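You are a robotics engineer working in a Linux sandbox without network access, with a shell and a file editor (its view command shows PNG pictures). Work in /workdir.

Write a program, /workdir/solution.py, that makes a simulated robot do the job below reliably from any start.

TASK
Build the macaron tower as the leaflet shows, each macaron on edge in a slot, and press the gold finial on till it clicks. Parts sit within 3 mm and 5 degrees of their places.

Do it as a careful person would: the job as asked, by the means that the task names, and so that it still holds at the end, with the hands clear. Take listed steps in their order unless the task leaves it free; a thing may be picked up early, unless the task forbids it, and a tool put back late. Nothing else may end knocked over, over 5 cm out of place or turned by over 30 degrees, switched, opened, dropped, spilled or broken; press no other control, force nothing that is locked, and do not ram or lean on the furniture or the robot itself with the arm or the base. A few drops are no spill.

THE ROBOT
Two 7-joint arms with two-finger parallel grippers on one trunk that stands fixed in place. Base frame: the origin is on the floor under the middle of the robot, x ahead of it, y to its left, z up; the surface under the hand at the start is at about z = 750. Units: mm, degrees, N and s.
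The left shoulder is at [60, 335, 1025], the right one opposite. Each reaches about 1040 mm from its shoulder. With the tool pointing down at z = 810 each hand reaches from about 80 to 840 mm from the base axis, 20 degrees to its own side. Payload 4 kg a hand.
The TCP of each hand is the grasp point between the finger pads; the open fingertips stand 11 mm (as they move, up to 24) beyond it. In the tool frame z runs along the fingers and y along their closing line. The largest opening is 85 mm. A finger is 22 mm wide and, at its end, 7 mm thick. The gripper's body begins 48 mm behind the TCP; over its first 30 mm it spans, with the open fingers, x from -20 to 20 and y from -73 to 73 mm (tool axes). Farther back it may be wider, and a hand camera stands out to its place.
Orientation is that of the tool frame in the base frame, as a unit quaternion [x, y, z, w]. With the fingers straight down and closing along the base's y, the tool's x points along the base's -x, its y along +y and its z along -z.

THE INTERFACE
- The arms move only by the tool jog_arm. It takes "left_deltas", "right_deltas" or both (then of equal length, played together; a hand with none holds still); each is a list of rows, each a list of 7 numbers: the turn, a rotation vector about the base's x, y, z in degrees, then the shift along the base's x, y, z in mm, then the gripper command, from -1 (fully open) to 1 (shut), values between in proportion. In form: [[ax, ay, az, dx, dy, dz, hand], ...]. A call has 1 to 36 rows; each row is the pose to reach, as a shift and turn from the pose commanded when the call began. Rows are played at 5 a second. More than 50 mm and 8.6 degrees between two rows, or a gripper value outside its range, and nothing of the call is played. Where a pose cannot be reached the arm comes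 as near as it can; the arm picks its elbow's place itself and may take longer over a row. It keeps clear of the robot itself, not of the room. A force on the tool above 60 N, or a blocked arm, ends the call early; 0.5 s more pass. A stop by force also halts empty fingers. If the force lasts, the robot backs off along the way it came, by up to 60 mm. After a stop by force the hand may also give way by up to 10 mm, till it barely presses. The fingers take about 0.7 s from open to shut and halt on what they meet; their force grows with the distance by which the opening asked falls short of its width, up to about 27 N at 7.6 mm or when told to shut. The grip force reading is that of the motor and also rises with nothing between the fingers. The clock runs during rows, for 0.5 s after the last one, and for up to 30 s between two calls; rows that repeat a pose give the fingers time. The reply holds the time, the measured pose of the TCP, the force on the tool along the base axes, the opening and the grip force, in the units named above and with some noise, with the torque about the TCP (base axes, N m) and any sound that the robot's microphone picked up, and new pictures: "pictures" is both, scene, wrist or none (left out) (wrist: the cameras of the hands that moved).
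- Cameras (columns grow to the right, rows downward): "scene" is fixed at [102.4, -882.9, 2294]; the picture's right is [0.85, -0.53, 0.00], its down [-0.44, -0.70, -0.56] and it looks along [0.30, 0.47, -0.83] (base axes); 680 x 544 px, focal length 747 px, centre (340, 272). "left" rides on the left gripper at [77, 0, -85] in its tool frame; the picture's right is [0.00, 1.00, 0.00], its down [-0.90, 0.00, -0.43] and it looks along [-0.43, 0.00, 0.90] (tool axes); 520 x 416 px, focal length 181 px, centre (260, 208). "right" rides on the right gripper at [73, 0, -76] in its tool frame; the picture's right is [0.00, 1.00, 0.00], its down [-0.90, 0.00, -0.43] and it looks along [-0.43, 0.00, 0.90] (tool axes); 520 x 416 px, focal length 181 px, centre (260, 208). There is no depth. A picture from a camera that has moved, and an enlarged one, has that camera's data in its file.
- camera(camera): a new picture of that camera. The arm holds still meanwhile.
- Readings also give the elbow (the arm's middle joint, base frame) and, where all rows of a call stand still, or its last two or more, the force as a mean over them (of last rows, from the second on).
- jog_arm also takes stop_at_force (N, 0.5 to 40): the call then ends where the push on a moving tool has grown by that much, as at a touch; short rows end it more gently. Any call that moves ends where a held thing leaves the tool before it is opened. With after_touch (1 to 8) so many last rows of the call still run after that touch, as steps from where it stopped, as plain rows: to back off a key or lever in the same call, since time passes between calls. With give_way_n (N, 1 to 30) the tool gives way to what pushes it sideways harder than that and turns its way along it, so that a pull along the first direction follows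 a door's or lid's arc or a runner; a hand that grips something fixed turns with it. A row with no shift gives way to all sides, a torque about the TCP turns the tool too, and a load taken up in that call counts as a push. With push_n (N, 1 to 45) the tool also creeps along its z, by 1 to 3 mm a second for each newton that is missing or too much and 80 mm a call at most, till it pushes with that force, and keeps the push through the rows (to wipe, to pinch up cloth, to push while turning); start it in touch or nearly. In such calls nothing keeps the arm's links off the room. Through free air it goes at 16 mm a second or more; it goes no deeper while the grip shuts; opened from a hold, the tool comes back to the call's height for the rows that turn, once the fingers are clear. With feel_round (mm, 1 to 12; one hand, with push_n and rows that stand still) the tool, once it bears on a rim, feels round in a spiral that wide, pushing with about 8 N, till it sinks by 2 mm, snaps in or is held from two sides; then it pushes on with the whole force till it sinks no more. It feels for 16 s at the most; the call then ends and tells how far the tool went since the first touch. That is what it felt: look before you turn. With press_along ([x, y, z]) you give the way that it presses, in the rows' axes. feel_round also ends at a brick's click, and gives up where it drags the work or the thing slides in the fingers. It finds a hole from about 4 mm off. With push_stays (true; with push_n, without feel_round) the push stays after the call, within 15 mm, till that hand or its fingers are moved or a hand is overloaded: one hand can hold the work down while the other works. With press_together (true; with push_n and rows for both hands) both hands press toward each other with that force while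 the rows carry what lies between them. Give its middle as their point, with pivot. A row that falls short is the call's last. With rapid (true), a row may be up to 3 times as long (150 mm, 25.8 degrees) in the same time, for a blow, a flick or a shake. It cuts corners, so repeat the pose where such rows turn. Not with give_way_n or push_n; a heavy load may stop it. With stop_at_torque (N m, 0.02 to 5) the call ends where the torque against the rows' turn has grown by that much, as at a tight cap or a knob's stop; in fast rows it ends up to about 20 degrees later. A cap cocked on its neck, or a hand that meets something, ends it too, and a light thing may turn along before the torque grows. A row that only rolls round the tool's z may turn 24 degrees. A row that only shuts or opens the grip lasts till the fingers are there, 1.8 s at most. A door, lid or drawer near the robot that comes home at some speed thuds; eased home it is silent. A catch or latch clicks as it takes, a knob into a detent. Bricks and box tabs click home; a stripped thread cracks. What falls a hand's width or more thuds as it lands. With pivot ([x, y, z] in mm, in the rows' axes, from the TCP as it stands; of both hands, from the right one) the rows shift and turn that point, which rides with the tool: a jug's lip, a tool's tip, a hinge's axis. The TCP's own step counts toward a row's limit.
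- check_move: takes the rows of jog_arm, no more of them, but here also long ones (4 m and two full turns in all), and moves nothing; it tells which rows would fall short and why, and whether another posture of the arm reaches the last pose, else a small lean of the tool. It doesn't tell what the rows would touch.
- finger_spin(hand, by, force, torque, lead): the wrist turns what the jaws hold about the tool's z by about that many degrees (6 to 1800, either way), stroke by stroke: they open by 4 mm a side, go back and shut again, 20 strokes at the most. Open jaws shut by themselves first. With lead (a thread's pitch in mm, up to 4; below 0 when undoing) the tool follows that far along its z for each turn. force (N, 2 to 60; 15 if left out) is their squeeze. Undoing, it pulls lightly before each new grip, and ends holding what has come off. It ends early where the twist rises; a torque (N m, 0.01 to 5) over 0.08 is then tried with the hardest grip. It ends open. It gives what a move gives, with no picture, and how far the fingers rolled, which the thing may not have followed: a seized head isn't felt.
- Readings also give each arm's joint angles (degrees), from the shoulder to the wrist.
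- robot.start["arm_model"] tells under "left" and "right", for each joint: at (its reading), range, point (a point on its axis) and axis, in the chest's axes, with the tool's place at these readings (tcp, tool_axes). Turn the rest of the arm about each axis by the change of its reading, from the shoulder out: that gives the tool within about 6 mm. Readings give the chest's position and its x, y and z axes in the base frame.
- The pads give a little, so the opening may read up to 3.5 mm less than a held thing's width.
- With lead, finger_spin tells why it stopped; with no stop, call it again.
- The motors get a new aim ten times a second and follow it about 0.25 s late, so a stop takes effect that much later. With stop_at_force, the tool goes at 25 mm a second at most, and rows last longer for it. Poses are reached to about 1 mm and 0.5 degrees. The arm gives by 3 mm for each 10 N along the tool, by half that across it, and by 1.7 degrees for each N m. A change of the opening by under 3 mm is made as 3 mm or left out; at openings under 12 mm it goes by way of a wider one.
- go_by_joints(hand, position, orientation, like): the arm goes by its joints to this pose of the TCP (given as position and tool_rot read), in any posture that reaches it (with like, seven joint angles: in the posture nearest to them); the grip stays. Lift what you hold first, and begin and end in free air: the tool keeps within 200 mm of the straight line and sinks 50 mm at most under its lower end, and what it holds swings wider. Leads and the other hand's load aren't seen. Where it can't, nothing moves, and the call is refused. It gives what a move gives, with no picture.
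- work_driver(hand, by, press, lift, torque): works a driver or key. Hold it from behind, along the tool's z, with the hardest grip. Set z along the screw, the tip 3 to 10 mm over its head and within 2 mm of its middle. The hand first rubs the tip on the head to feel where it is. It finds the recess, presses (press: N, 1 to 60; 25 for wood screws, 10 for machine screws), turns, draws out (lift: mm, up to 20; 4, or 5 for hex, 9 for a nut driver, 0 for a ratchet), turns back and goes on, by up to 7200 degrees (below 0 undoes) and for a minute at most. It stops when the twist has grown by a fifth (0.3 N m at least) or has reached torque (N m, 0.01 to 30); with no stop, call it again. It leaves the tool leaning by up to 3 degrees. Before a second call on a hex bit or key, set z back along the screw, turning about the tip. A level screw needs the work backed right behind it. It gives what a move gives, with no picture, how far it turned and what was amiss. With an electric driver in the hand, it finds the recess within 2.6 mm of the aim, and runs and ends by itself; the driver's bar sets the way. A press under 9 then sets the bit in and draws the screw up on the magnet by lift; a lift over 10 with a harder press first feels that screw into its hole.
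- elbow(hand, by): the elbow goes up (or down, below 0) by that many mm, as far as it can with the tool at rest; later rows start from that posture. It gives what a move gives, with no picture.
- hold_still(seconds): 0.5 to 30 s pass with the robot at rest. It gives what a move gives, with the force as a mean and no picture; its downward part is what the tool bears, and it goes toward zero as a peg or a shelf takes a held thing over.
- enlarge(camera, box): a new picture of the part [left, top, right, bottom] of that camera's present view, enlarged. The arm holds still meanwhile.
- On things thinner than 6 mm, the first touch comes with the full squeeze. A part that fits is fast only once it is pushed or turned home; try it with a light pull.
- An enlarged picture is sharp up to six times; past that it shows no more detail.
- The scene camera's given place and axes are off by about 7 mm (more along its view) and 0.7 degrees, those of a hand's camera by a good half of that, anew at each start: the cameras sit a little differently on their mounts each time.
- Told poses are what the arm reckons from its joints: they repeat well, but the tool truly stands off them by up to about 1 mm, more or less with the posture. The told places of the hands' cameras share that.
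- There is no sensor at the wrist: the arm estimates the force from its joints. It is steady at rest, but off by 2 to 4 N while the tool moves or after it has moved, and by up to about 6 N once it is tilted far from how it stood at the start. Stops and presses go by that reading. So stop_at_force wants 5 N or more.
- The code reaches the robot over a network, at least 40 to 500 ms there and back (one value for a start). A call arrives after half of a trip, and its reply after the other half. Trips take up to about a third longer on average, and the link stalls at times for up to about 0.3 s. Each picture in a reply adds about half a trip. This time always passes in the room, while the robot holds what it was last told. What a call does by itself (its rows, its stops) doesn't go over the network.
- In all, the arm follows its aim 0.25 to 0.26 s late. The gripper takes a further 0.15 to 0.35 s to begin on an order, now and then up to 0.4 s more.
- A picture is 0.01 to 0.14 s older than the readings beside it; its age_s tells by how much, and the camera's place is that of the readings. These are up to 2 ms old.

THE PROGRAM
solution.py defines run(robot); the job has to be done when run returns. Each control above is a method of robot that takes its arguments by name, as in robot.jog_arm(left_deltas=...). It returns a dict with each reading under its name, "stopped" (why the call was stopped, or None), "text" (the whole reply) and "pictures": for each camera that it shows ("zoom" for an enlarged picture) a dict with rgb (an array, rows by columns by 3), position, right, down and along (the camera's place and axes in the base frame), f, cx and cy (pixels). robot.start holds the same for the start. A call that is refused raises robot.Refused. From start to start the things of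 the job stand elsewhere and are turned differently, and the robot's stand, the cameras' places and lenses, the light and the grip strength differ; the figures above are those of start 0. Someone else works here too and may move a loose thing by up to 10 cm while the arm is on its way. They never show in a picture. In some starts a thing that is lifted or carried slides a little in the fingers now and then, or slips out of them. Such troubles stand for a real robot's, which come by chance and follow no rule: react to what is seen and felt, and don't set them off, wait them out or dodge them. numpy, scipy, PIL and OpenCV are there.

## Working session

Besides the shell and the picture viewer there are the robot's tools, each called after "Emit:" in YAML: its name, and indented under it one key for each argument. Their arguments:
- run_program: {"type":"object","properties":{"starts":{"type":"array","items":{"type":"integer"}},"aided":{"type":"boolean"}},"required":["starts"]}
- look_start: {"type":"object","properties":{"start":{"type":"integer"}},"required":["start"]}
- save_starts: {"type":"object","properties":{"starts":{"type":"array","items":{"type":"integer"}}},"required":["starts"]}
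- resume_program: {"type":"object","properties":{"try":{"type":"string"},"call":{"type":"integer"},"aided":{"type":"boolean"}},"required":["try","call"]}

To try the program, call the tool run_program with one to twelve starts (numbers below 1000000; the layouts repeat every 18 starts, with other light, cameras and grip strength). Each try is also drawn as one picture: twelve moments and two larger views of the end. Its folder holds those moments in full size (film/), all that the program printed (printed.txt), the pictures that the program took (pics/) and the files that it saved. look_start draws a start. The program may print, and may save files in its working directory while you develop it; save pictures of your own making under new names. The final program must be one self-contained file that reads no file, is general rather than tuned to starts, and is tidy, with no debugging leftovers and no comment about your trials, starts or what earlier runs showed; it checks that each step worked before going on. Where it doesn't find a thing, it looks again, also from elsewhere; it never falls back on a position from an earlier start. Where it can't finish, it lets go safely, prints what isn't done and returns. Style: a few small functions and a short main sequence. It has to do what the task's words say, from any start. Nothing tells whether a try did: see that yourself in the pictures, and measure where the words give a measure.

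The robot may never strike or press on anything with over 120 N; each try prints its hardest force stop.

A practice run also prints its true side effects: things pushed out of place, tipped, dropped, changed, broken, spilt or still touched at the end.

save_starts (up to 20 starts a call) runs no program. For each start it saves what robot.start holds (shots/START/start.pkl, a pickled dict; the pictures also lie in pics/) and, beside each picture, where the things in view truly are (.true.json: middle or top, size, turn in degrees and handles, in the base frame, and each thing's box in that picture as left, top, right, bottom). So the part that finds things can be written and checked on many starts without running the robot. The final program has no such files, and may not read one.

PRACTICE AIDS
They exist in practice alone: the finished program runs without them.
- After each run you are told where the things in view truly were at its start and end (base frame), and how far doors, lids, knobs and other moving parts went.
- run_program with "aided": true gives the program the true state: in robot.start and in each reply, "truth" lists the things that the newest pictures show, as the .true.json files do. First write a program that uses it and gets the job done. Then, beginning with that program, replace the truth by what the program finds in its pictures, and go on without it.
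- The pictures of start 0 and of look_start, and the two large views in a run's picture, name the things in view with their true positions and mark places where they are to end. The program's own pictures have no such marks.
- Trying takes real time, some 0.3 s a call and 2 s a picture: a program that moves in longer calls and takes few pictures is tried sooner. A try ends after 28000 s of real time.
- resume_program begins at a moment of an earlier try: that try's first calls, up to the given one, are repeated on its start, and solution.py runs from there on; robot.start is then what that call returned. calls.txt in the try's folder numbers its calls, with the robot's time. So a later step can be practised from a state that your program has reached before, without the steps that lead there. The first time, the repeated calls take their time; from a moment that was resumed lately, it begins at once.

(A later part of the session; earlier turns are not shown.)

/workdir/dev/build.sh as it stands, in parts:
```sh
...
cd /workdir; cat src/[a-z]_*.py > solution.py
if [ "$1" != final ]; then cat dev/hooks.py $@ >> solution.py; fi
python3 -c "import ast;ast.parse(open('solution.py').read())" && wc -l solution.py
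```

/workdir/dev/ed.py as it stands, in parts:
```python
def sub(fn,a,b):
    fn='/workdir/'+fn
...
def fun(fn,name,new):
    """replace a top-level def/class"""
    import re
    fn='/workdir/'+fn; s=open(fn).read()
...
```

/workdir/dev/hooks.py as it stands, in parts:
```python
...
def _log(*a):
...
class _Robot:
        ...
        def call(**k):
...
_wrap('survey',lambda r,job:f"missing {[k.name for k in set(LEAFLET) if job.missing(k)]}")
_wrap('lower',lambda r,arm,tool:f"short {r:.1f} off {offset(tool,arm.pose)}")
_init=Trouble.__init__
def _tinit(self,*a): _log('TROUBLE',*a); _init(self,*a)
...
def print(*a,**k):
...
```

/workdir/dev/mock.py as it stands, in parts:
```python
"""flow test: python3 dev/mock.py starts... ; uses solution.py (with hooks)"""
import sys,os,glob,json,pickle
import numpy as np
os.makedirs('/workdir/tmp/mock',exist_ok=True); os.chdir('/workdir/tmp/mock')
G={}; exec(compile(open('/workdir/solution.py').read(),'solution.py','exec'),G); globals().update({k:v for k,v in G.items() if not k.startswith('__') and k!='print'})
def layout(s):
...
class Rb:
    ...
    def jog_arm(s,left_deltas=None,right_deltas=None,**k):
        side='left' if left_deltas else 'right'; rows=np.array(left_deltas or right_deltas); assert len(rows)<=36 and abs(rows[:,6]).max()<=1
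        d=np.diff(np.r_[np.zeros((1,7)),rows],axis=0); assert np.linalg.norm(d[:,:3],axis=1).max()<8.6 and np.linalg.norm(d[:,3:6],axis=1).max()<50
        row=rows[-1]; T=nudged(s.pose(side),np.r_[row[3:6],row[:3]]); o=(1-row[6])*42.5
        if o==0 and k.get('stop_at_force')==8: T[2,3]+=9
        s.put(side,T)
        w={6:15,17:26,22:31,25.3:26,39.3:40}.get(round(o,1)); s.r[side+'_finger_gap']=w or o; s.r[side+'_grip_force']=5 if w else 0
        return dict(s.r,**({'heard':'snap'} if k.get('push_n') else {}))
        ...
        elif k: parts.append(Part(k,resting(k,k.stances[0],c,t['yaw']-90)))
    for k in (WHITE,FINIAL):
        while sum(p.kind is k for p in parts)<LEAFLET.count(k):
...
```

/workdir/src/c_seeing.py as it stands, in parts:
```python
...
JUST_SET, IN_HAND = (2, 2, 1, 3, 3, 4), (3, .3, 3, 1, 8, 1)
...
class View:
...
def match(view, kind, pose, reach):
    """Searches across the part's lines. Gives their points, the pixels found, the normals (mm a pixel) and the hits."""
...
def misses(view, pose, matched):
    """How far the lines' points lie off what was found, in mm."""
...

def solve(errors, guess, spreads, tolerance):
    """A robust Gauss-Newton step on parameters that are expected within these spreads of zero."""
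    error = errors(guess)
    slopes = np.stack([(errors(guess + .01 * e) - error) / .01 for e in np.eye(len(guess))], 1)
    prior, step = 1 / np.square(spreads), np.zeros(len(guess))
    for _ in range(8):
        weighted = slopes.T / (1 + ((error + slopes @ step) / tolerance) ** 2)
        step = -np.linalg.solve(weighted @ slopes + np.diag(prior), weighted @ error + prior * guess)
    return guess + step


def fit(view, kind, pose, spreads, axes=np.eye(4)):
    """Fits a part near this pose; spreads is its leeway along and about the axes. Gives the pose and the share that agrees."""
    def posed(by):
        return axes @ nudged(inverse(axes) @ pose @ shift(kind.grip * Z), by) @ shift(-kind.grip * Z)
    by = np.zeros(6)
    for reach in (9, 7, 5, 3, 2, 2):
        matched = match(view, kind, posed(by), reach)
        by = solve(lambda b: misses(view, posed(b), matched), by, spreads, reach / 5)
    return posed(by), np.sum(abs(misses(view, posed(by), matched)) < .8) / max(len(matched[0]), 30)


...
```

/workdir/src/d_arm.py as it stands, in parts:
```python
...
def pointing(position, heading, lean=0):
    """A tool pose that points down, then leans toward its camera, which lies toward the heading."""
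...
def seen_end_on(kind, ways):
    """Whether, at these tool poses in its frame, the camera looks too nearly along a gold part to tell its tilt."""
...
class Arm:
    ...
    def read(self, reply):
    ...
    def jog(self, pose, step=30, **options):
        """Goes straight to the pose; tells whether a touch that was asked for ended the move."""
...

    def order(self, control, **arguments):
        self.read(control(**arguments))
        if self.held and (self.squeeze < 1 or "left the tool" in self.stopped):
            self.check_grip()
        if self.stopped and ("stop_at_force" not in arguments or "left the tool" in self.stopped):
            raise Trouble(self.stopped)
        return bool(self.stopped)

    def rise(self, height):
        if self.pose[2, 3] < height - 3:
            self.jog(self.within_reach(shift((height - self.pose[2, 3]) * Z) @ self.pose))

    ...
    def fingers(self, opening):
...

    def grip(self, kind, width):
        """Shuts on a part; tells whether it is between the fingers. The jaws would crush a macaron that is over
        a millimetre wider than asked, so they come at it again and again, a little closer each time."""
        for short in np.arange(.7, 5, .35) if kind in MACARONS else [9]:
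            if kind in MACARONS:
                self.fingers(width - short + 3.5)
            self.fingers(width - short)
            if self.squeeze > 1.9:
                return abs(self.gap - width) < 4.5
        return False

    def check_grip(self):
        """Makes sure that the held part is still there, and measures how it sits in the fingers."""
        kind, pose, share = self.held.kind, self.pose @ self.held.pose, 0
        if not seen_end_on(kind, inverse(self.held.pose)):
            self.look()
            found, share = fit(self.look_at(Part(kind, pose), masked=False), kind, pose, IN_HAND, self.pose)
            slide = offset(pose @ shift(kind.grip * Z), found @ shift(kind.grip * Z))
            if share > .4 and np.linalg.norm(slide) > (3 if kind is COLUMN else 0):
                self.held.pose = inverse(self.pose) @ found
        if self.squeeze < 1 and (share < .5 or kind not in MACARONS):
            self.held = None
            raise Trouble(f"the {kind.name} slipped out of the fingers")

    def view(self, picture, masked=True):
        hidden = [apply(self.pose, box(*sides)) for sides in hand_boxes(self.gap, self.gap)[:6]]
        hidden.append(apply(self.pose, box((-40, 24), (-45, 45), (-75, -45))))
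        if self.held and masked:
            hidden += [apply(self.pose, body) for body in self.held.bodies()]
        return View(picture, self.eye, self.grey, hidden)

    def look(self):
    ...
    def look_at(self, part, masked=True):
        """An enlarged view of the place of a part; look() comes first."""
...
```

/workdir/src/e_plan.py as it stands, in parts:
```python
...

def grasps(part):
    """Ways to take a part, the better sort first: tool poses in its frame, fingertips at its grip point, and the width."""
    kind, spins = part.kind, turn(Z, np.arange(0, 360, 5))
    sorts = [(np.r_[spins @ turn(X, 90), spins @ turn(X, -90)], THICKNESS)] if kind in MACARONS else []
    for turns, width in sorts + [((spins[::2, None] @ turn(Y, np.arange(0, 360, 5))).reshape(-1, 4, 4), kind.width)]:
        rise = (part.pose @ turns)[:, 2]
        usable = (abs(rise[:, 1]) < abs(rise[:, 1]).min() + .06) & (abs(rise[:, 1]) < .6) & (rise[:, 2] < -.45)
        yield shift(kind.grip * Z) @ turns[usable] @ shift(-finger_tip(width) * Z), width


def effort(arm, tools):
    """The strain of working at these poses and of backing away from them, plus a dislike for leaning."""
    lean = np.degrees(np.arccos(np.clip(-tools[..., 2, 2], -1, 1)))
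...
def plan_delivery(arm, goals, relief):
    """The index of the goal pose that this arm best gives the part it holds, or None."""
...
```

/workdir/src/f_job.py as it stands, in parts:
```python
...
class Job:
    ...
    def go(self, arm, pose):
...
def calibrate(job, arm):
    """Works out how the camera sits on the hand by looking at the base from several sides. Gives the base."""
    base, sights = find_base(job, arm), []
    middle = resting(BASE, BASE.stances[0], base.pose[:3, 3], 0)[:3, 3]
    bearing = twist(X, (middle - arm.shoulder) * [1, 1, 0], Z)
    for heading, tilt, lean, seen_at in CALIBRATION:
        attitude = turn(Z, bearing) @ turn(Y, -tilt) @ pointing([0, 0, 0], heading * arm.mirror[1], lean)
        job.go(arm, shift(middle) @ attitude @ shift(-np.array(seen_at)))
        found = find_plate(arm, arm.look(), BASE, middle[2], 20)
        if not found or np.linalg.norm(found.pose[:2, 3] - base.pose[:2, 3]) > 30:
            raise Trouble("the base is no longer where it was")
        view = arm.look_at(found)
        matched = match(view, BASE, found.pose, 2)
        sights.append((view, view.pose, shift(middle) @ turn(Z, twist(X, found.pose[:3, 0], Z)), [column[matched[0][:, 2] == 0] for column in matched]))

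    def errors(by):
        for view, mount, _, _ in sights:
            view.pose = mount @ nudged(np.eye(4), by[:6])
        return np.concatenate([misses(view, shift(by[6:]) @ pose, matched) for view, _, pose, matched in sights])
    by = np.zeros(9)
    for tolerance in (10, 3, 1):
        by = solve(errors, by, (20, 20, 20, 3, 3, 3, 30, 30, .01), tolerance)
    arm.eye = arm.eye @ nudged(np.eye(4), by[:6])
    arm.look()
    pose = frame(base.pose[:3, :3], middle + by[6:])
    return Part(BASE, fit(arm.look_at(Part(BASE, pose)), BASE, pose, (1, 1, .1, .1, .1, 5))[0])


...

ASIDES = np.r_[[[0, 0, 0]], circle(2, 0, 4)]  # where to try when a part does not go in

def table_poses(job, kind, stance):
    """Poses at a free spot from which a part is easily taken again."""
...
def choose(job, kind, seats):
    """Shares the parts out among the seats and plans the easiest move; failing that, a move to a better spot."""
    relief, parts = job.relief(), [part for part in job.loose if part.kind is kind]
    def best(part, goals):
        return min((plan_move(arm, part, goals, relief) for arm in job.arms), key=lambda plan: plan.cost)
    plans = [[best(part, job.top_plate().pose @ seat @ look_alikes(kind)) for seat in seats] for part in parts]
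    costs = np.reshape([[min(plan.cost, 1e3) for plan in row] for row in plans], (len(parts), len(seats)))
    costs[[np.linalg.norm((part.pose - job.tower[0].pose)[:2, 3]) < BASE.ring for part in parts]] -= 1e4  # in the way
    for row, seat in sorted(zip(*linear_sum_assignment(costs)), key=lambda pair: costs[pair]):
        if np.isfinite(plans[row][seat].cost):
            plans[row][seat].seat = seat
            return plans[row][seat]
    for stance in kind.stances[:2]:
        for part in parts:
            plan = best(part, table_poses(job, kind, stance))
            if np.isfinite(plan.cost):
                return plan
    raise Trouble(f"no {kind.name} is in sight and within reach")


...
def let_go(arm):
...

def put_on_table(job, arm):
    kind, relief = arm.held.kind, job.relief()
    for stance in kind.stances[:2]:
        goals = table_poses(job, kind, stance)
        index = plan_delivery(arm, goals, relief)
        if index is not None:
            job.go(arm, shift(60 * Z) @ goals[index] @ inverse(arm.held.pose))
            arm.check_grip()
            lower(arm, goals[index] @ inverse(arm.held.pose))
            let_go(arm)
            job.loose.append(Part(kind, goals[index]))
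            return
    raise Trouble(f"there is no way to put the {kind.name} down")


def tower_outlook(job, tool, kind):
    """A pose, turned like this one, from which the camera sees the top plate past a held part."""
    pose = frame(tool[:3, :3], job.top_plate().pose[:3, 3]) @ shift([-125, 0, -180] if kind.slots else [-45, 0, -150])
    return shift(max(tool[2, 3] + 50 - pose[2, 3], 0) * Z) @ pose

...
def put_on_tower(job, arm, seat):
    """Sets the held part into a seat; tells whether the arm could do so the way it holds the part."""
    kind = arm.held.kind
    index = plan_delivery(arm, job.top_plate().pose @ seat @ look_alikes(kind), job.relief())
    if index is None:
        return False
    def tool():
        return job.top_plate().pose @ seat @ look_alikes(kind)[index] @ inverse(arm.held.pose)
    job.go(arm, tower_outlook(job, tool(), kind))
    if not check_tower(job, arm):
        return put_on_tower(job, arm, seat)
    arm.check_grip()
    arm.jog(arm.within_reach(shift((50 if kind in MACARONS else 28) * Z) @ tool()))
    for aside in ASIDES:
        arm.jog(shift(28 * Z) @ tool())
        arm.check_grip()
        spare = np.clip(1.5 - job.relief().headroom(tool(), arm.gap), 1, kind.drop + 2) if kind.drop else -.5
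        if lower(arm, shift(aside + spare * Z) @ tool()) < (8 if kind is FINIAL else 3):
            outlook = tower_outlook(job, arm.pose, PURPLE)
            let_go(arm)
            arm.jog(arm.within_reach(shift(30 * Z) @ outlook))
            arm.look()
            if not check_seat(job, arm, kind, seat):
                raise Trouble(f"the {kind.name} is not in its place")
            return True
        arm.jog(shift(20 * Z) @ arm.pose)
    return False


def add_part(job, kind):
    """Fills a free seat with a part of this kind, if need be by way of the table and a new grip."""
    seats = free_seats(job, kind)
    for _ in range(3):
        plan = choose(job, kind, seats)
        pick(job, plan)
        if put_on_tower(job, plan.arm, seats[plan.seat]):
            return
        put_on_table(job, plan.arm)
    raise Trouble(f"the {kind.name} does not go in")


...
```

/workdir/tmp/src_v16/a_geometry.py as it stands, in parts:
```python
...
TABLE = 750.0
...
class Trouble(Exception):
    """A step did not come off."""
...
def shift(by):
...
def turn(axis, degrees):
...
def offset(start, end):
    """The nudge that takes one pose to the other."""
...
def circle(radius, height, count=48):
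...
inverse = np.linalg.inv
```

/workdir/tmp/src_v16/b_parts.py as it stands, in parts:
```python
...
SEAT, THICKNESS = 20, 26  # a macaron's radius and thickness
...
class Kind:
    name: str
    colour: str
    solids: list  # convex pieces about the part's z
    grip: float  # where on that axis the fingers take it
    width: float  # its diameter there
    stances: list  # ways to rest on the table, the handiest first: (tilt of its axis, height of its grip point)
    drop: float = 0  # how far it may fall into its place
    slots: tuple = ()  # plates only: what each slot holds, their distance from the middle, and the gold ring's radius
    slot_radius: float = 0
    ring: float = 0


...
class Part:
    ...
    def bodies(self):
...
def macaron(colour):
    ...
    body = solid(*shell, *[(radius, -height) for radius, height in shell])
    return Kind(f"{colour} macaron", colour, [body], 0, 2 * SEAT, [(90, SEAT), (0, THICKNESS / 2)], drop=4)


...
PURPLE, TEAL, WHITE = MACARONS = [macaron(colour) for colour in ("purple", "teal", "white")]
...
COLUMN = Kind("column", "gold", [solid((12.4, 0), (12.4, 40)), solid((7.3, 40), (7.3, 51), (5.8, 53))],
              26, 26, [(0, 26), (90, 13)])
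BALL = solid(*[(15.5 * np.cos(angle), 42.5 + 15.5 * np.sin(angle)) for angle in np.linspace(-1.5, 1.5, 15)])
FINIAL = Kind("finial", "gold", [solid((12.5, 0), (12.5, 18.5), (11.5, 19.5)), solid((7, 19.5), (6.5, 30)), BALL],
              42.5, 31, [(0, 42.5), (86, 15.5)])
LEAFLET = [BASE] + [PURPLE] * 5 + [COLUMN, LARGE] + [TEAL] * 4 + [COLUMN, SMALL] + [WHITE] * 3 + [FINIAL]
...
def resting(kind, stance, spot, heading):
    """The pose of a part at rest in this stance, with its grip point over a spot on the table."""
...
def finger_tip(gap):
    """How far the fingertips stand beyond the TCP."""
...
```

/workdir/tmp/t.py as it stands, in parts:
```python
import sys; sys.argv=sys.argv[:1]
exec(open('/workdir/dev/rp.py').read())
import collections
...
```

```bash
cd /workdir && dev/lg 030_start14 730 737 m | cut -c1-110; dev/lg 030_start14 787 830 m | grep -v -E 'go_|DELIV' | cut -c1-130; cat runs/030_start*/log.txt | grep -B1 -E 'gap 2[4-6]\.[0-9] (1\.9|[2-4]\.)' | grep -A1 -E 'gap 2[789]\.' | grep -oE 'gap 2[4-6].[0-9]' | sort | uniq -c
```

```text
#730 jog r [ 591.3 -301.3 813.5] F [-1.1, 0.9, -0.9] gap 54.3 0.0 
#731 jog r [ 591.2 -300.7 788.5] F [-0.5, 1.9, 1.2] gap 54.3 0.1 9 
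#732 jog r [ 591.6 -300.9 772.5] F [-1.6, 1.7, 0.1] gap 54.3 0.0 8 
#732 LOWER short -0.0 off [-0. 0. -0. 0.2 -0.1 -0.1]
#733 jog r [ 591.9 -300.6 772.8] F [-1.6, 1.2, -0.8] gap 42.5 0.1 
#734 jog r [ 591.9 -300.6 773. ] F [-1.6, 1.1, -0.5] gap 40.0 21.5 
#735 jog r [ 591.9 -301.3 805. ] F [-1.3, 0.7, 0.3] gap 40.0 0.1 stopped in row 3 (right hand): the held thing
#737 FIT check_grip 0.26 47 d [-1.3 0.1 -2.5 -0. -0.3 -0. ] teal [ 589.5 -291.1 795.3] tilt 0.6 az 114 | err [
#737 TROUBLE the teal slipped out of the fingers
#737 PRINT Trying again: the teal slipped out of the fingers.
#787 jog r [ 592.1 -299.3 812.4] F [-1.3, 0.2, 0.1] gap 54.3 0.1 
#788 jog r [ 592.5 -300.4 789.3] F [-0.8, 0.8, 0.9] gap 53.9 0.0 9 
#789 jog r [ 592.9 -299.7 772.5] F [-0.6, 0.3, 0.4] gap 53.9 0.1 8 
#789 LOWER short -0.0 off [ 0.3 0.1 -0. -0.2 -0.4 0.1]
#790 jog r [ 592.9 -299.7 772.5] F [-0.6, 0.3, 0.4] gap 43.1 0.0 
#791 jog r [ 592.9 -299.7 772.5] F [-0.6, 0.3, 0.4] gap 40.0 1.5 
#792 jog r [ 592.9 -299.7 772.5] F [-0.6, 0.3, 0.4] gap 42.9 0.0 
#793 jog r [ 592.9 -299.7 772.6] F [-0.7, 0.3, 0.5] gap 40.0 1.9 
#794 jog r [ 592.9 -299.7 772.6] F [-0.6, 0.3, 0.4] gap 42.9 0.1 
#795 jog r [ 592.9 -299.8 772.7] F [-0.6, 0.3, 0.4] gap 40.0 1.1 
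#796 jog r [ 592.9 -299.8 772.7] F [-0.7, 0.3, 0.4] gap 41.6 0.1 
#797 jog r [ 592.9 -299.8 772.8] F [-0.7, 0.3, 0.3] gap 40.0 5.4 
#798 jog r [ 592.7 -299.9 817.8] F [-0.8, 0.7, -0.8] gap 40.0 5.8 
#800 FIT check_grip 1.00 47 d [ 1. 0.1 0.1 -0. 0.3 -0. ] teal [ 592.4 -285.7 808.8] tilt 0.2 az -114 | err [-0.6 0.3 0.8] tyaw 93.
#801 jog r [ 592.3 -299.7 982.9] F [-0.5, 0.3, -0.4] gap 40.0 5.8 
#803 jog r [675.9 46.6 975.3] F [-1.5, 1.1, -0.2] gap 39.6 4.7 
#805 FIT check_tower 0.68 181 d [-1.3 1.6 0.2 0. 0. 0.2] large tier [688.3 98.5 842. ] tilt 0.2 az -112 yaw 178.5 | err [-0.7 1.5 
#807 FIT check_grip 0.92 48 d [-1.1 0.3 1.4 -0.1 0.2 -0.1] teal [677.4 57.3 960.6] tilt 89.8 az -92 | err [-0.6 -0.7 0.6] tyaw 18.
#808 jog r [631.9 89.2 911.9] F [0.6, 0.3, 0.1] gap 39.6 4.9 
#809 jog r [631. 89.2 890. ] F [-0.5, 0.2, -0.8] gap 39.6 4.7 
#811 FIT check_grip 1.00 48 d [-0.7 0.2 0.3 -0. 0.6 -0. ] teal [632.3 100.8 875.6] tilt 89.7 az -92 | err [-0.7 -0.2 0.6] tyaw 21.
#812 jog r [632.7 88. 883.6] F [-0.2, -0.6, -1.0] gap 39.6 4.3 9 
#813 jog r [632. 87.8 866.5] F [-0.3, 1.5, -0.3] gap 39.6 4.1 8 
#813 LOWER short -0.1 off [ 0. -0.4 -0.1 0.1 0.1 -0.1]
#814 jog r [631.9 87.8 866.5] F [-0.4, 1.6, -0.2] gap 51.3 0.0 
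#815 jog r [632.1 87.9 912.4] F [0.2, 0.8, -0.5] gap 51.3 0.0 
#816 jog r [ 673.6 46.1 1003.7] F [-0.1, -0.1, -0.3] gap 51.3 0.1 
#818 FIT check_seat 0.84 91 d [ 0.9 0.2 0.4 2.5 0.2 -1.3] teal [634.1 100.1 848. ] tilt 87.3 az 87 | err [-0.9 0.1 0. ] tyaw 45.0 
#818 CHOOSE column right cost 1.06 seat 0 at [ 808.8 -108.1 776. ] lean 35 camz -0.57 head -123 width 26 depth 10.0
#820 jog r [ 787. -141.1 852.8] F [0.4, 0.6, 0.2] gap 51.3 0.1 
#821 jog r [ 787. -141.2 852.6] F [0.5, 0.6, 0.3] gap 40.5 0.1 
#824 jog r [ 803.2 -113.8 826.9] F [0.1, 1.0, -0.1] gap 40.5 0.0 
#825 jog r [ 803.7 -114.5 804.5] F [0.3, 0.8, 0.8] gap 40.5 0.0 9 
#826 jog r [ 803.9 -114.1 787.3] F [0.5, 0.3, 0.3] gap 40.5 0.2 8 
#826 LOWER short 0.1 off [ 0.4 0.2 0.1 -0.1 0.1 -0.1]
#827 jog r [ 804. -114.3 787.7] F [0.6, 0.8, 0.7] gap 25.5 22.8 
#828 jog r [ 803.3 -114.4 832. ] F [-0.2, -0.9, -1.0] gap 25.5 22.1 
#830 FIT check_grip 0.90 60 d [-0.9 0.3 0.6 0.1 1.8 -0. ] column [ 807.4 -106.7 820.8] tilt 1.6 az 62 | err [-0.6 0.3 -0.2] tyaw 6
      3 gap 25.5
      1 gap 25.6
     10 gap 25.7
     36 gap 25.9
     35 gap 26.0
     15 gap 26.1
```

```bash
cd /workdir && cp -r src tmp/src_v17 && cat > tmp/e.py <<'E'
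import sys; sys.path.insert(0,'/workdir/dev')
from ed import *
f='src/b_parts.py'
sub(f,'''    drop: float = 0  # how''','''    length: float = 0  # from end to end
    drop: float = 0  # how''')
sub(f,'(0, THICKNESS / 2)], drop=4)','(0, THICKNESS / 2)], THICKNESS, drop=4)')
sub(f,'26, 26, [(0, 26), (90, 13)])','26, 26, [(0, 26), (90, 13)], 53)')
sub(f,'[(0, 42.5), (86, 15.5)])','[(0, 42.5), (86, 15.5)], 58)')
f='src/c_seeing.py'
sub(f,'''    return posed(by), np.sum(abs(misses(view, posed(by), matched)) < .8) / max(len(matched[0]), 30)
''','''    return posed(by), agreement(view, kind, posed(by))
''')
sub(f,'''def solve(''','''def agreement(view, kind, pose):
    """The share of the part's lines that the picture bears out."""
    matched = match(view, kind, pose, 2)
    return np.sum(abs(misses(view, pose, matched)) < .8) / max(len(matched[0]), 30)


def solve(''')
sub(f,'for reach in (9, 7, 5, 3, 2, 2):','for reach in (9, 7, 5, 3, 2):')
sub(f,'Gives the pose and the share that agrees.','Gives the pose and its agreement.')
f='src/d_arm.py'
s=open('/workdir/'+f).read()
a=s.index('    def grip(self'); b=s.index('    def view(self')
s=s[:a]+'''    def grip(self, kind, width):
        """Shuts on a part; tells whether it is between the fingers. The jaws would crush a macaron that is over
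        a millimetre wider than asked, so they come at it again and again until they only just hold it."""
        if kind not in MACARONS:
            self.fingers(width - 9)
            return self.squeeze > 5 and abs(self.gap - width) < 4.5
        opening = width - .7
        for _ in range(14):
            self.fingers(opening + 3.5)
            self.fingers(opening)
            if 1.9 < self.squeeze < 8 and not self.stopped:
                return True
            opening += .35 if self.squeeze > 1.9 or self.stopped else -.35
        return False

    def check_grip(self):
        """Makes sure that the held part is still there, and measures how it sits in the fingers."""
        kind, pose, share = self.held.kind, self.pose @ self.held.pose, 0
        if not seen_end_on(kind, inverse(self.held.pose)):
            self.look()
            view = self.look_at(Part(kind, pose), masked=False)
            found, share = fit(view, kind, pose, IN_HAND, self.pose)
            slide = offset(pose @ shift(kind.grip * Z), found @ shift(kind.grip * Z))
            if share > max(agreement(view, kind, pose) + .05, .4) and (kind is not COLUMN or np.linalg.norm(slide) > 3):
                self.held.pose = inverse(self.pose) @ found
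        if self.squeeze < 1 and (share < .5 or kind not in MACARONS):
            self.held = None
            raise Trouble(f"the {kind.name} slipped out of the fingers")

'''+s[b:]
a=s.index('    def order(self'); b=s.index('    def rise(self')
s=s[:a]+'''    def order(self, control, **arguments):
        """Calls a control and watches over the held part; tells whether a touch that was asked for ended the call."""
        self.read(control(**arguments))
        slipped = "left the tool" in self.stopped
        if self.held and (slipped or self.squeeze < 1):
            self.check_grip()
        if self.stopped and (self.held if slipped else "stop_at_force" not in arguments):
            raise Trouble(self.stopped)
        return bool(self.stopped)

'''+s[b:]
open('/workdir/'+f,'w').write(s)
f='src/e_plan.py'
fun(f,'grasps','''
def grasps(part):
    """Ways to take a part, the better sort first: tool poses in its frame, with the fingertips at its axis, and the width."""
    kind, spins = part.kind, turn(Z, np.arange(0, 360, 5))
    across = (spins[::2, None] @ turn(Y, np.arange(0, 360, 5))).reshape(-1, 4, 4), kind.grip, kind.width
    endwise = np.r_[spins @ turn(X, 90), spins @ turn(X, -90)], 0 if kind in MACARONS else kind.length / 2, kind.length
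    sorts = [across, endwise] if kind not in MACARONS else [endwise, across] if abs(part.pose[2, 2]) > .4 else [endwise]
    for turns, middle, width in sorts:
        rise = (part.pose @ turns)[:, 2]
        usable = (abs(rise[:, 1]) < min(abs(rise[:, 1]).min() + .06, .6)) & (rise[:, 2] < -.45)
        yield shift(middle * Z) @ turns[usable] @ shift(-finger_tip(width) * Z), width
''')
f='src/f_job.py'
sub(f,'''    arm.eye = arm.eye @ nudged''','''    if np.mean(abs(errors(by)) < 1.5) < .8:
        raise Trouble("the views of the base don't agree")
    arm.eye = arm.eye @ nudged''')
sub(f,'ASIDES = np.r_[[[0, 0, 0]], circle(2, 0, 4)]','ASIDES = np.r_[[[0, 0, 0]], circle(2, 0, 4), circle(3.3, 0, 8)[1::2]]')
fun(f,'lower','''
def lower(arm, tool, force=8):
    """Feels its way down to a tool pose; gives how far above it the hand was stopped."""
    if not arm.jog(shift(17 * Z) @ tool, stop_at_force=9):
        arm.jog(tool, step=2, stop_at_force=force)
    return arm.pose[2, 3] - tool[2, 3]
''')
sub(f,'''@ tool()) < (8 if kind is FINIAL else 3):''','''@ tool(), 8 if kind in MACARONS else 14) < 3:''')
fun(f,'put_on_table','''
def put_on_table(job, arm):
    """Sets the held part down at a free spot: in a stance that suits it, or else as it hangs in the fingers."""
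    kind, relief = arm.held.kind, job.relief()
    for stance in kind.stances:
        goals = table_poses(job, kind, stance)
        index = plan_delivery(arm, goals, relief)
        if index is not None:
            goal = goals[index]
            break
    else:
        hanging = Part(kind, pointing(goals[0, :3, 3], 0) @ arm.held.pose)
        goal = shift((TABLE - np.vstack(hanging.bodies())[:, 2].min()) * Z) @ hanging.pose
    job.go(arm, shift(60 * Z) @ goal @ inverse(arm.held.pose))
    arm.check_grip()
    lower(arm, goal @ inverse(arm.held.pose))
    let_go(arm)
    job.loose.append(Part(kind, goal))
''')
sub(f,'for stance in kind.stances[:2]:','for stance in kind.stances:')
sub(f,'    for _ in range(3):\n        plan = choose','    for _ in range(4):\n        plan = choose')
sub(f,'''            put_on_table(job, arm)


def persist''','''            put_on_table(job, arm)
        elif arm.squeeze > 1 and arm.opening:
            let_go(arm)


def persist''')
sub('dev/hooks.py','''_init=Trouble''','''_solve=solve
def solve(errors,guess,spreads,tol):
    r=_solve(errors,guess,spreads,tol)
    if len(guess)==9 and tol==1: e=abs(errors(r)); _log('CALFIT',np.mean(e<1.5).round(2),np.mean(e<.5).round(2),len(e))
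    return r
_init=Trouble''')
sub('dev/hooks.py','lambda r,arm,tool:','lambda r,arm,tool,*a:')
sub('dev/mock.py',"22:31,25.3:26,39.3:40}","22:31,25.3:26,39.3:40,49:58,44:53}")
sub('dev/mock.py',"=5 if w else 0","=6 if w else 0")
sub('dev/mock.py',"for k in (WHITE,FINIAL):","if n==13: parts=[p for p in parts if p.kind is not FINIAL]+[Part(FINIAL,resting(FINIAL,FINIAL.stances[1],np.array([886,-363]),-88))]\n    for k in (WHITE,FINIAL):")
E
python3 tmp/e.py && dev/build.sh && python3 dev/mock.py $(seq 0 17) 2>&1 | grep -v -i -E 'warn|tower is built|_tool'; python3 dev/mock.py 13 >/dev/null 2>&1; grep -E 'CHOOSE finial' tmp/mock/log.txt
```

```text
1127 solution.py
0 calls 580 picks 18 troubles 1 
1 calls 580 picks 18 troubles 1 
2 calls 584 picks 18 troubles 1 
3 calls 598 picks 19 troubles 0 
4 calls 602 picks 19 troubles 0 
5 calls 580 picks 18 troubles 1 
6 calls 579 picks 18 troubles 1 
7 calls 598 picks 19 troubles 0 
8 calls 599 picks 19 troubles 0 
9 calls 557 picks 17 troubles 1 
10 calls 567 picks 17 troubles 1 
11 calls 614 picks 19 troubles 1 
12 calls 584 picks 18 troubles 1 
13 calls 560 picks 16 troubles 2 
14 calls 595 picks 19 troubles 0 
15 calls 603 picks 19 troubles 0 
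16 calls 556 picks 17 troubles 1 
17 calls 452 picks 13 troubles 3 
```

```bash
cd /workdir && for s in 13 17 0; do python3 dev/mock.py $s >/dev/null 2>&1; echo == $s; grep -B2 -E 'TROUBLE' tmp/mock/log.txt | cut -c1-150; done
```

```text
== 13
0s #508     jog l [443.7 -16.  778.2] F [0.0, 0.0, 0.0] gap 52.00000000000001 0 q [ -1  14 -31  84   7  84 149] elb 337    
0s #509     jog l [443.7 -16.  823.2] F [0.0, 0.0, 0.0] gap 52.00000000000001 0 q [ -1  14 -31  84   7  84 149] elb 337    
0s #509 TROUBLE no white macaron is in sight and within reach
--
0s #523     go_ r [ 540. -370. 1070.] F [0.0, 0.0, 0.0] gap 38.0 0 q [-11  17 -46  88  12  80 144] elb -360    
0s #523 SURVEY missing [] cpu 0.0
0s #523 TROUBLE no finial is in sight and within reach
== 17
0s #66     jog r [588.5 -65.1 947.6] F [0.0, 0.0, 0.0] gap 38.0 0 q [  39   27   70   90  -26   81 -148] elb -212    
0s #68 FIT check_seat 0.90 86 d [0. 0. 0. 0. 0. 0.] purple macaron [550.5 -60.5 784.2] tilt 90.0 az 83 | err [  26.5 -153.5    4.2] tyaw 28.0 ttilt 90
0s #68 TROUBLE no purple macaron is in sight and within reach
--
0s #209     jog r [ 614.5 -113.7 1008.2] F [0.0, 0.0, 0.0] gap 38.0 0 q [  39   27   70   90  -26   81 -148] elb -212    
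0s #211 FIT check_seat 0.90 86 d [0. 0. 0. 0. 0. 0.] teal macaron [ 613.3 -123.6  848.2] tilt 90.0 az 173 | err [ 52.3 176.4  68.2] tyaw -1.0 ttilt 90
0s #211 TROUBLE no teal macaron is in sight and within reach
--
0s #373     jog r [ 593.3  -32.7 1072.2] F [0.0, 0.0, 0.0] gap 38.0 0 q [  39   27   70   90  -26   81 -148] elb -212    
0s #375 FIT check_seat 0.90 91 d [0. 0. 0. 0. 0. 0.] white macaron [ 635.6 -105.8  912.2] tilt 90.0 az -157 | err [148.6 135.2 132.2] tyaw -1.0 ttilt 
0s #375 TROUBLE no white macaron is in sight and within reach
== 0
0s #501     jog r [455.7 -24.  779.6] F [0.0, 0.0, 0.0] gap 52.00000000000001 0 q [-48  33 -86  87  33  90 142] elb -504    
0s #502     jog r [455.7 -24.  824.6] F [0.0, 0.0, 0.0] gap 52.00000000000001 0 q [-48  33 -86  87  33  90 142] elb -504    
0s #502 TROUBLE no white macaron is in sight and within reach
```

```bash
cd /workdir && python3 dev/mock.py 0 >/dev/null 2>&1; grep -E 'CHOOSE white|DELIV' tmp/mock/log.txt | tail -7 | cut -c1-150;  python3 dev/mock.py 17 >/dev/null 2>&1; grep -E 'CHOOSE' tmp/mock/log.txt | head -4 | cut -c1-150; cat > tmp/t.py <<'E'
import sys; sys.argv=['x']
exec(open('/workdir/dev/mock.py').read())
for t in layout(17): print(t['name'][:12],t['centre'],t['yaw'],end='; ')
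E
python3 tmp/t.py; cat dev/plan_all.py | head -30
```

```text
0s #480 CHOOSE white macaron right cost 3.21 seat 0 at [448.4  -4.9 763. ] lean 40 camz -0.64 head -60 width 40 depth 7.2 cpu 1.1
0s #493 PLAN_DELIVERY None cpu 0.0
0s #493 PLAN_DELIVERY lean 51 camz 0.75 head 108 cpu 0.0
0s #529 PLAN_DELIVERY None cpu 0.0
0s #529 PLAN_DELIVERY None cpu 0.0
0s #529 PLAN_DELIVERY lean 1 camz -0.02 head 120 cpu 0.0
0s #551 PLAN_DELIVERY lean 40 camz -0.64 head -90 cpu 0.0
0s #6 CHOOSE purple macaron right cost 1.37 seat 1 at [ 561. -242.  780.] lean 0 camz 0.00 head -1 width 26 depth 1.2 cpu 0.2
0s #37 CHOOSE purple macaron right cost 1.51 seat 0 at [ 487. -299.  780.] lean 0 camz 0.00 head -1 width 26 depth 1.2 cpu 0.1
0s #86 CHOOSE column right cost 0.11 seat 0 at [ 515. -443.  776.] lean 5 camz -0.09 head -7 width 26 depth 10.0 cpu 0.2
0s #116 CHOOSE large tier left cost 0.20 seat 0 at [747.  226.  787.2] lean 10 camz 0.17 head -32 width 15 depth 10.0 cpu 0.1
tower base [620.0, -69.0, 773.0] -97.0; tower column [611.0, 333.0, 776.0] -94.0; large tier [747.0, 226.0, 768.0] -92.0; tower column [515.0, -443.0, 776.0] 3.0; small tier [777.0, -396.0, 768.0] -124.0; purple macar [470.0, 195.0, 780.0] 28.0; purple macar [487.0, -299.0, 780.0] -1.0; purple macar [590.0, 127.0, 780.0] 28.0; purple macar [561.0, -242.0, 780.0] -1.0; purple macar [524.0, 93.0, 780.0] 28.0; teal macaron [561.0, -300.0, 780.0] -1.0; teal macaron [497.0, 144.0, 780.0] 28.0; teal macaron [535.0, 230.0, 780.0] 28.0; teal macaron [486.0, -357.0, 780.0] -1.0; white macaro [487.0, -241.0, 780.0] -1.0; white macaro [562.0, 179.0, 780.0] 28.0; exec(open('/workdir/dev/plan_test.py').read().split("if __name__")[0])
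KN={'tower base':BASE,'large tier':LARGE,'small tier':SMALL,'tower column':COLUMN,'tower finial':FINIAL,'purple macaron':PURPLE,'teal macaron':TEAL,'white macaron':WHITE}
def mkjob(s):
    r=Rb(); r.start=pickle.load(open(f'/workdir/shots/{s}/start.pkl','rb')); job=Job(r)
    for t in layout(s):
        k=KN.get(t['name']); c=np.array(t['centre'],float)
        if k is BASE: job.tower=[Part(BASE,min(resting(BASE,BASE.stances[0],c,t['yaw']-90)@look_alikes(BASE),key=lambda p:p[0,0]))]
        elif k in MACARONS:
            job.loose.append(Part(k,resting(k,(90,30),c,t['yaw']+90))); job.racks.append(apply(shift(c*[1,1,0]+760*Z)@turn(Z,t['yaw']),box((-38,38),(-32,32),(0,0))))
        elif k: job.loose.append(Part(k,resting(k,k.stances[0],c,t['yaw']-90)))
    return job
def depth(p): return finger_tip(p.width)-(inverse(p.grasp)@np.r_[0,0,p.part.kind.grip,1])[2]
if __name__=='__main__':
  for s in range(18):
    job=mkjob(s); seats=[]; out=[]
    for kind in LEAFLET[1:]:
        seats=seats or seats_for(job,kind)
        if kind in MACARONS or kind is FINIAL:
            job.tower.append(Part(kind,job.top_plate().pose@seats.pop())); job.loose=[p for p in job.loose if p.kind is not kind]; continue
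        try:
            p=choose(job,kind,seats); goals=job.top_plate().pose@seats[0]@look_alikes(kind); job.loose.remove(p.part)
            p.arm.held=Part(kind,inverse(p.grasp)); p.arm.gap=p.width; i=plan_delivery(p.arm,goals,job.relief()); p.arm.held=None
            T=p.part.pose@p.grasp
            out.append(f"{kind.name[:3]} {p.arm.side[0]} {p.cost:.1f} l{lean(T)*np.sign(T[2,0]):.0f} d{depth(p):.1f}{' VIA' if i is None else ''}")
        except Trouble: out.append(f'{kind.name[:3]} NONE')
        job.tower.append(Part(kind,job.top_plate().pose@seats.pop()))
    print(s,' | '.join(out))
```

```bash
cd /workdir && wc -l src/*.py dev/*.py && cat src/a_geometry.py src/b_parts.py
```

```text
   80 src/a_geometry.py
   88 src/b_parts.py
  201 src/c_seeing.py
  166 src/d_arm.py
  102 src/e_plan.py
  403 src/f_job.py
   45 dev/ba0.py
   37 dev/col0.py
    9 dev/ed.py
   23 dev/exp_go.py
   21 dev/exp_go2.py
   31 dev/geo1.py
   12 dev/geo2.py
   14 dev/grips.py
    1 dev/h.py
   87 dev/hooks.py
   54 dev/lib0.py
   68 dev/lib1.py
   52 dev/mock.py
   27 dev/plan_all.py
   29 dev/plan_test.py
   13 dev/q.py
   28 dev/rp.py
   13 dev/sheet.py
    6 dev/sum.py
    8 dev/survey_only.py
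   16 dev/t1.py
   21 dev/t2.py
   26 dev/t3.py
   16 dev/wall.py
 1697 total
"""Builds the macaron tower, guided by the hand cameras. Units: mm, degrees, N. Poses are 4 x 4 matrices."""
from dataclasses import dataclass, replace

import cv2
import numpy as np
from scipy.ndimage import map_coordinates, maximum_filter
from scipy.optimize import linear_sum_assignment
from scipy.spatial.transform import Rotation

X, Y, Z = np.eye(3)
TABLE = 750.0
AREA = (330, 1010), (-660, 660)  # where on the table to look for parts


class Trouble(Exception):
    """A step did not come off."""


# ---------------------------------------------------------------- geometry

def unit(v):
    return v / (np.linalg.norm(v, axis=-1, keepdims=True) + 1e-9)


def dot(a, b):
    return np.sum(a * b, axis=-1)


def twist(a, b, axis):
    """The angle from a to b about the axis."""
    return np.degrees(np.arctan2(dot(np.cross(a, b), axis), dot(a, b)))


def frame(axes=np.eye(3), origin=np.zeros(3)):
    pose = np.zeros(np.broadcast_shapes(np.shape(axes)[:-2], np.shape(origin)[:-1]) + (4, 4))
    pose[..., :3, :3], pose[..., :3, 3], pose[..., 3, 3] = axes, origin, 1
    return pose


def shift(by):
    return frame(origin=by)


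def turn(axis, degrees):
    return frame(Rotation.from_rotvec(np.multiply.outer(degrees, axis), degrees=True).as_matrix())


def nudged(pose, by):
    """The pose shifted by by[:3] and turned about its own origin by by[3:], both along the outer axes."""
    return frame(Rotation.from_rotvec(by[3:], degrees=True).as_matrix() @ pose[:3, :3], pose[:3, 3] + by[:3])


def offset(start, end):
    """The nudge that takes one pose to the other."""
    return np.r_[end[:3, 3] - start[:3, 3], Rotation.from_matrix(end[:3, :3] @ start[:3, :3].T).as_rotvec(degrees=True)]


def apply(pose, points):
    return points @ pose[:3, :3].T + pose[:3, 3]


def circle(radius, height, count=48):
    angles = np.linspace(0, 2 * np.pi, count, endpoint=False)
    return np.c_[radius * np.cos(angles), radius * np.sin(angles), np.full(count, height)]


def solid(*profile):
    """Points on a convex body of revolution, from its (radius, height) profile."""
    return np.vstack([circle(radius, height) for radius, height in profile])


def box(xs, ys, zs, spacing=np.inf):
    """A grid of points that fills a box; by default its corners."""
    ticks = [np.linspace(a, b, 2 + int(abs(b - a) / spacing)) for a, b in (xs, ys, zs)]
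    return np.stack(np.meshgrid(*ticks), -1).reshape(-1, 3)


inverse = np.linalg.inv


# ---------------------------------------------------------------- the parts

HUB, PEG, STOREY = 20, 13, 64  # over a plate's face: its hub, the peg on that, and the next plate
SEAT, THICKNESS = 20, 26  # a macaron's radius and thickness
RACK, WALL = 10, 16  # the height of a rack's floor, and of a slot's side walls
SLOT_WALLS = [sides for way in (1, -1) for sides in [((-14, 14), (15 * way, 18.5 * way), (0, WALL)), ((18 * way, 21 * way), (-14, 14), (0, 12))]]


@dataclass(eq=False)
class Kind:
    name: str
    colour: str
    solids: list  # convex pieces about the part's z
    grip: float  # where on that axis the fingers take it
    width: float  # its diameter there
    stances: list  # ways to rest on the table, the handiest first: (tilt of its axis, height of its grip point)
    length: float = 0  # from end to end
    drop: float = 0  # how far it may fall into its place
    slots: tuple = ()  # plates only: what each slot holds, their distance from the middle, and the gold ring's radius
    slot_radius: float = 0
    ring: float = 0


@dataclass(eq=False)
class Part:
    kind: Kind
    pose: np.ndarray

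    def bodies(self):
        return [apply(self.pose, body) for body in self.kind.solids]

    def grip_point(self):
        return apply(self.pose, self.kind.grip * Z)


def macaron(colour):
    shell = [(20.4, 3), (20.4, 5.5), (19.8, 8), (17.7, 10.5), (12, 12.7), (5, 13.5)]
    body = solid(*shell, *[(radius, -height) for radius, height in shell])
    return Kind(f"{colour} macaron", colour, [body], 0, 2 * SEAT, [(90, SEAT), (0, THICKNESS / 2)], THICKNESS, drop=4)


def plate(name, foot, slots, slot_radius, ring):
    """A plate's origin is the middle of its face, and its x points at a slot."""
    solids = [solid((ring + 1.5, -4), (ring + 1.5, 0)), solid((15, 0), (15, HUB)), solid((7.5, HUB), (7.5, HUB + PEG))]
    return Kind(name, "ring", solids, HUB + PEG, 15, [(0, foot + HUB + PEG)], slots=(None,) * slots, slot_radius=slot_radius, ring=ring)


PURPLE, TEAL, WHITE = MACARONS = [macaron(colour) for colour in ("purple", "teal", "white")]
BASE = plate("base", 14.2, 5, 70, 95.5)
LARGE = plate("large tier", 4.2, 4, 55, 79.5)
SMALL = plate("small tier", 4.2, 3, 40, 64.4)
COLUMN = Kind("column", "gold", [solid((12.4, 0), (12.4, 40)), solid((7.3, 40), (7.3, 51), (5.8, 53))],
              26, 26, [(0, 26), (90, 13)], 53)
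BALL = solid(*[(15.5 * np.cos(angle), 42.5 + 15.5 * np.sin(angle)) for angle in np.linspace(-1.5, 1.5, 15)])
FINIAL = Kind("finial", "gold", [solid((12.5, 0), (12.5, 18.5), (11.5, 19.5)), solid((7, 19.5), (6.5, 30)), BALL],
              42.5, 31, [(0, 42.5), (86, 15.5)], 58)
LEAFLET = [BASE] + [PURPLE] * 5 + [COLUMN, LARGE] + [TEAL] * 4 + [COLUMN, SMALL] + [WHITE] * 3 + [FINIAL]


def slot_frames(kind):
    return turn(Z, np.linspace(0, 360, len(kind.slots), endpoint=False)) @ shift(kind.slot_radius * X)


def resting(kind, stance, spot, heading):
    """The pose of a part at rest in this stance, with its grip point over a spot on the table."""
    tilt, height = stance
    return shift(np.r_[spot[:2], TABLE + height]) @ turn(Z, heading) @ turn(Y, tilt) @ shift(-kind.grip * Z)


def look_alikes(kind):
    """The turns after which a part looks the same."""
    spins = turn(Z, np.linspace(0, 360, len(kind.slots) or 72, endpoint=False))
    return np.r_[spins, spins @ turn(X, 180)] if kind in MACARONS else spins


def finger_tip(gap):
    """How far the fingertips stand beyond the TCP."""
    return 24 - 13 * max(0, (gap - 15) / 70) ** 2


def hand_boxes(gap, opened):
    """Boxes in the tool frame that the hand fills between two openings: six for the fingers, then body, camera and wrist."""
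    tip, near, far = finger_tip(gap), gap / 2, opened / 2
    finger = [(11, far + 7.5, tip - 12, tip), (11.5, far + 14, tip - 38, tip - 12), (20, far + 34, -75, tip - 38)]
    boxes = [((-x, x), (side * near, side * y), (z0, z1)) for x, y, z0, z1 in finger for side in (1, -1)]
    return boxes + [((-62, 45), (-60, 60), (-130, -62)), ((50, 108), (-25, 25), (-130, -68)), ((-52, 90), (-55, 55), (-200, -130))]
```

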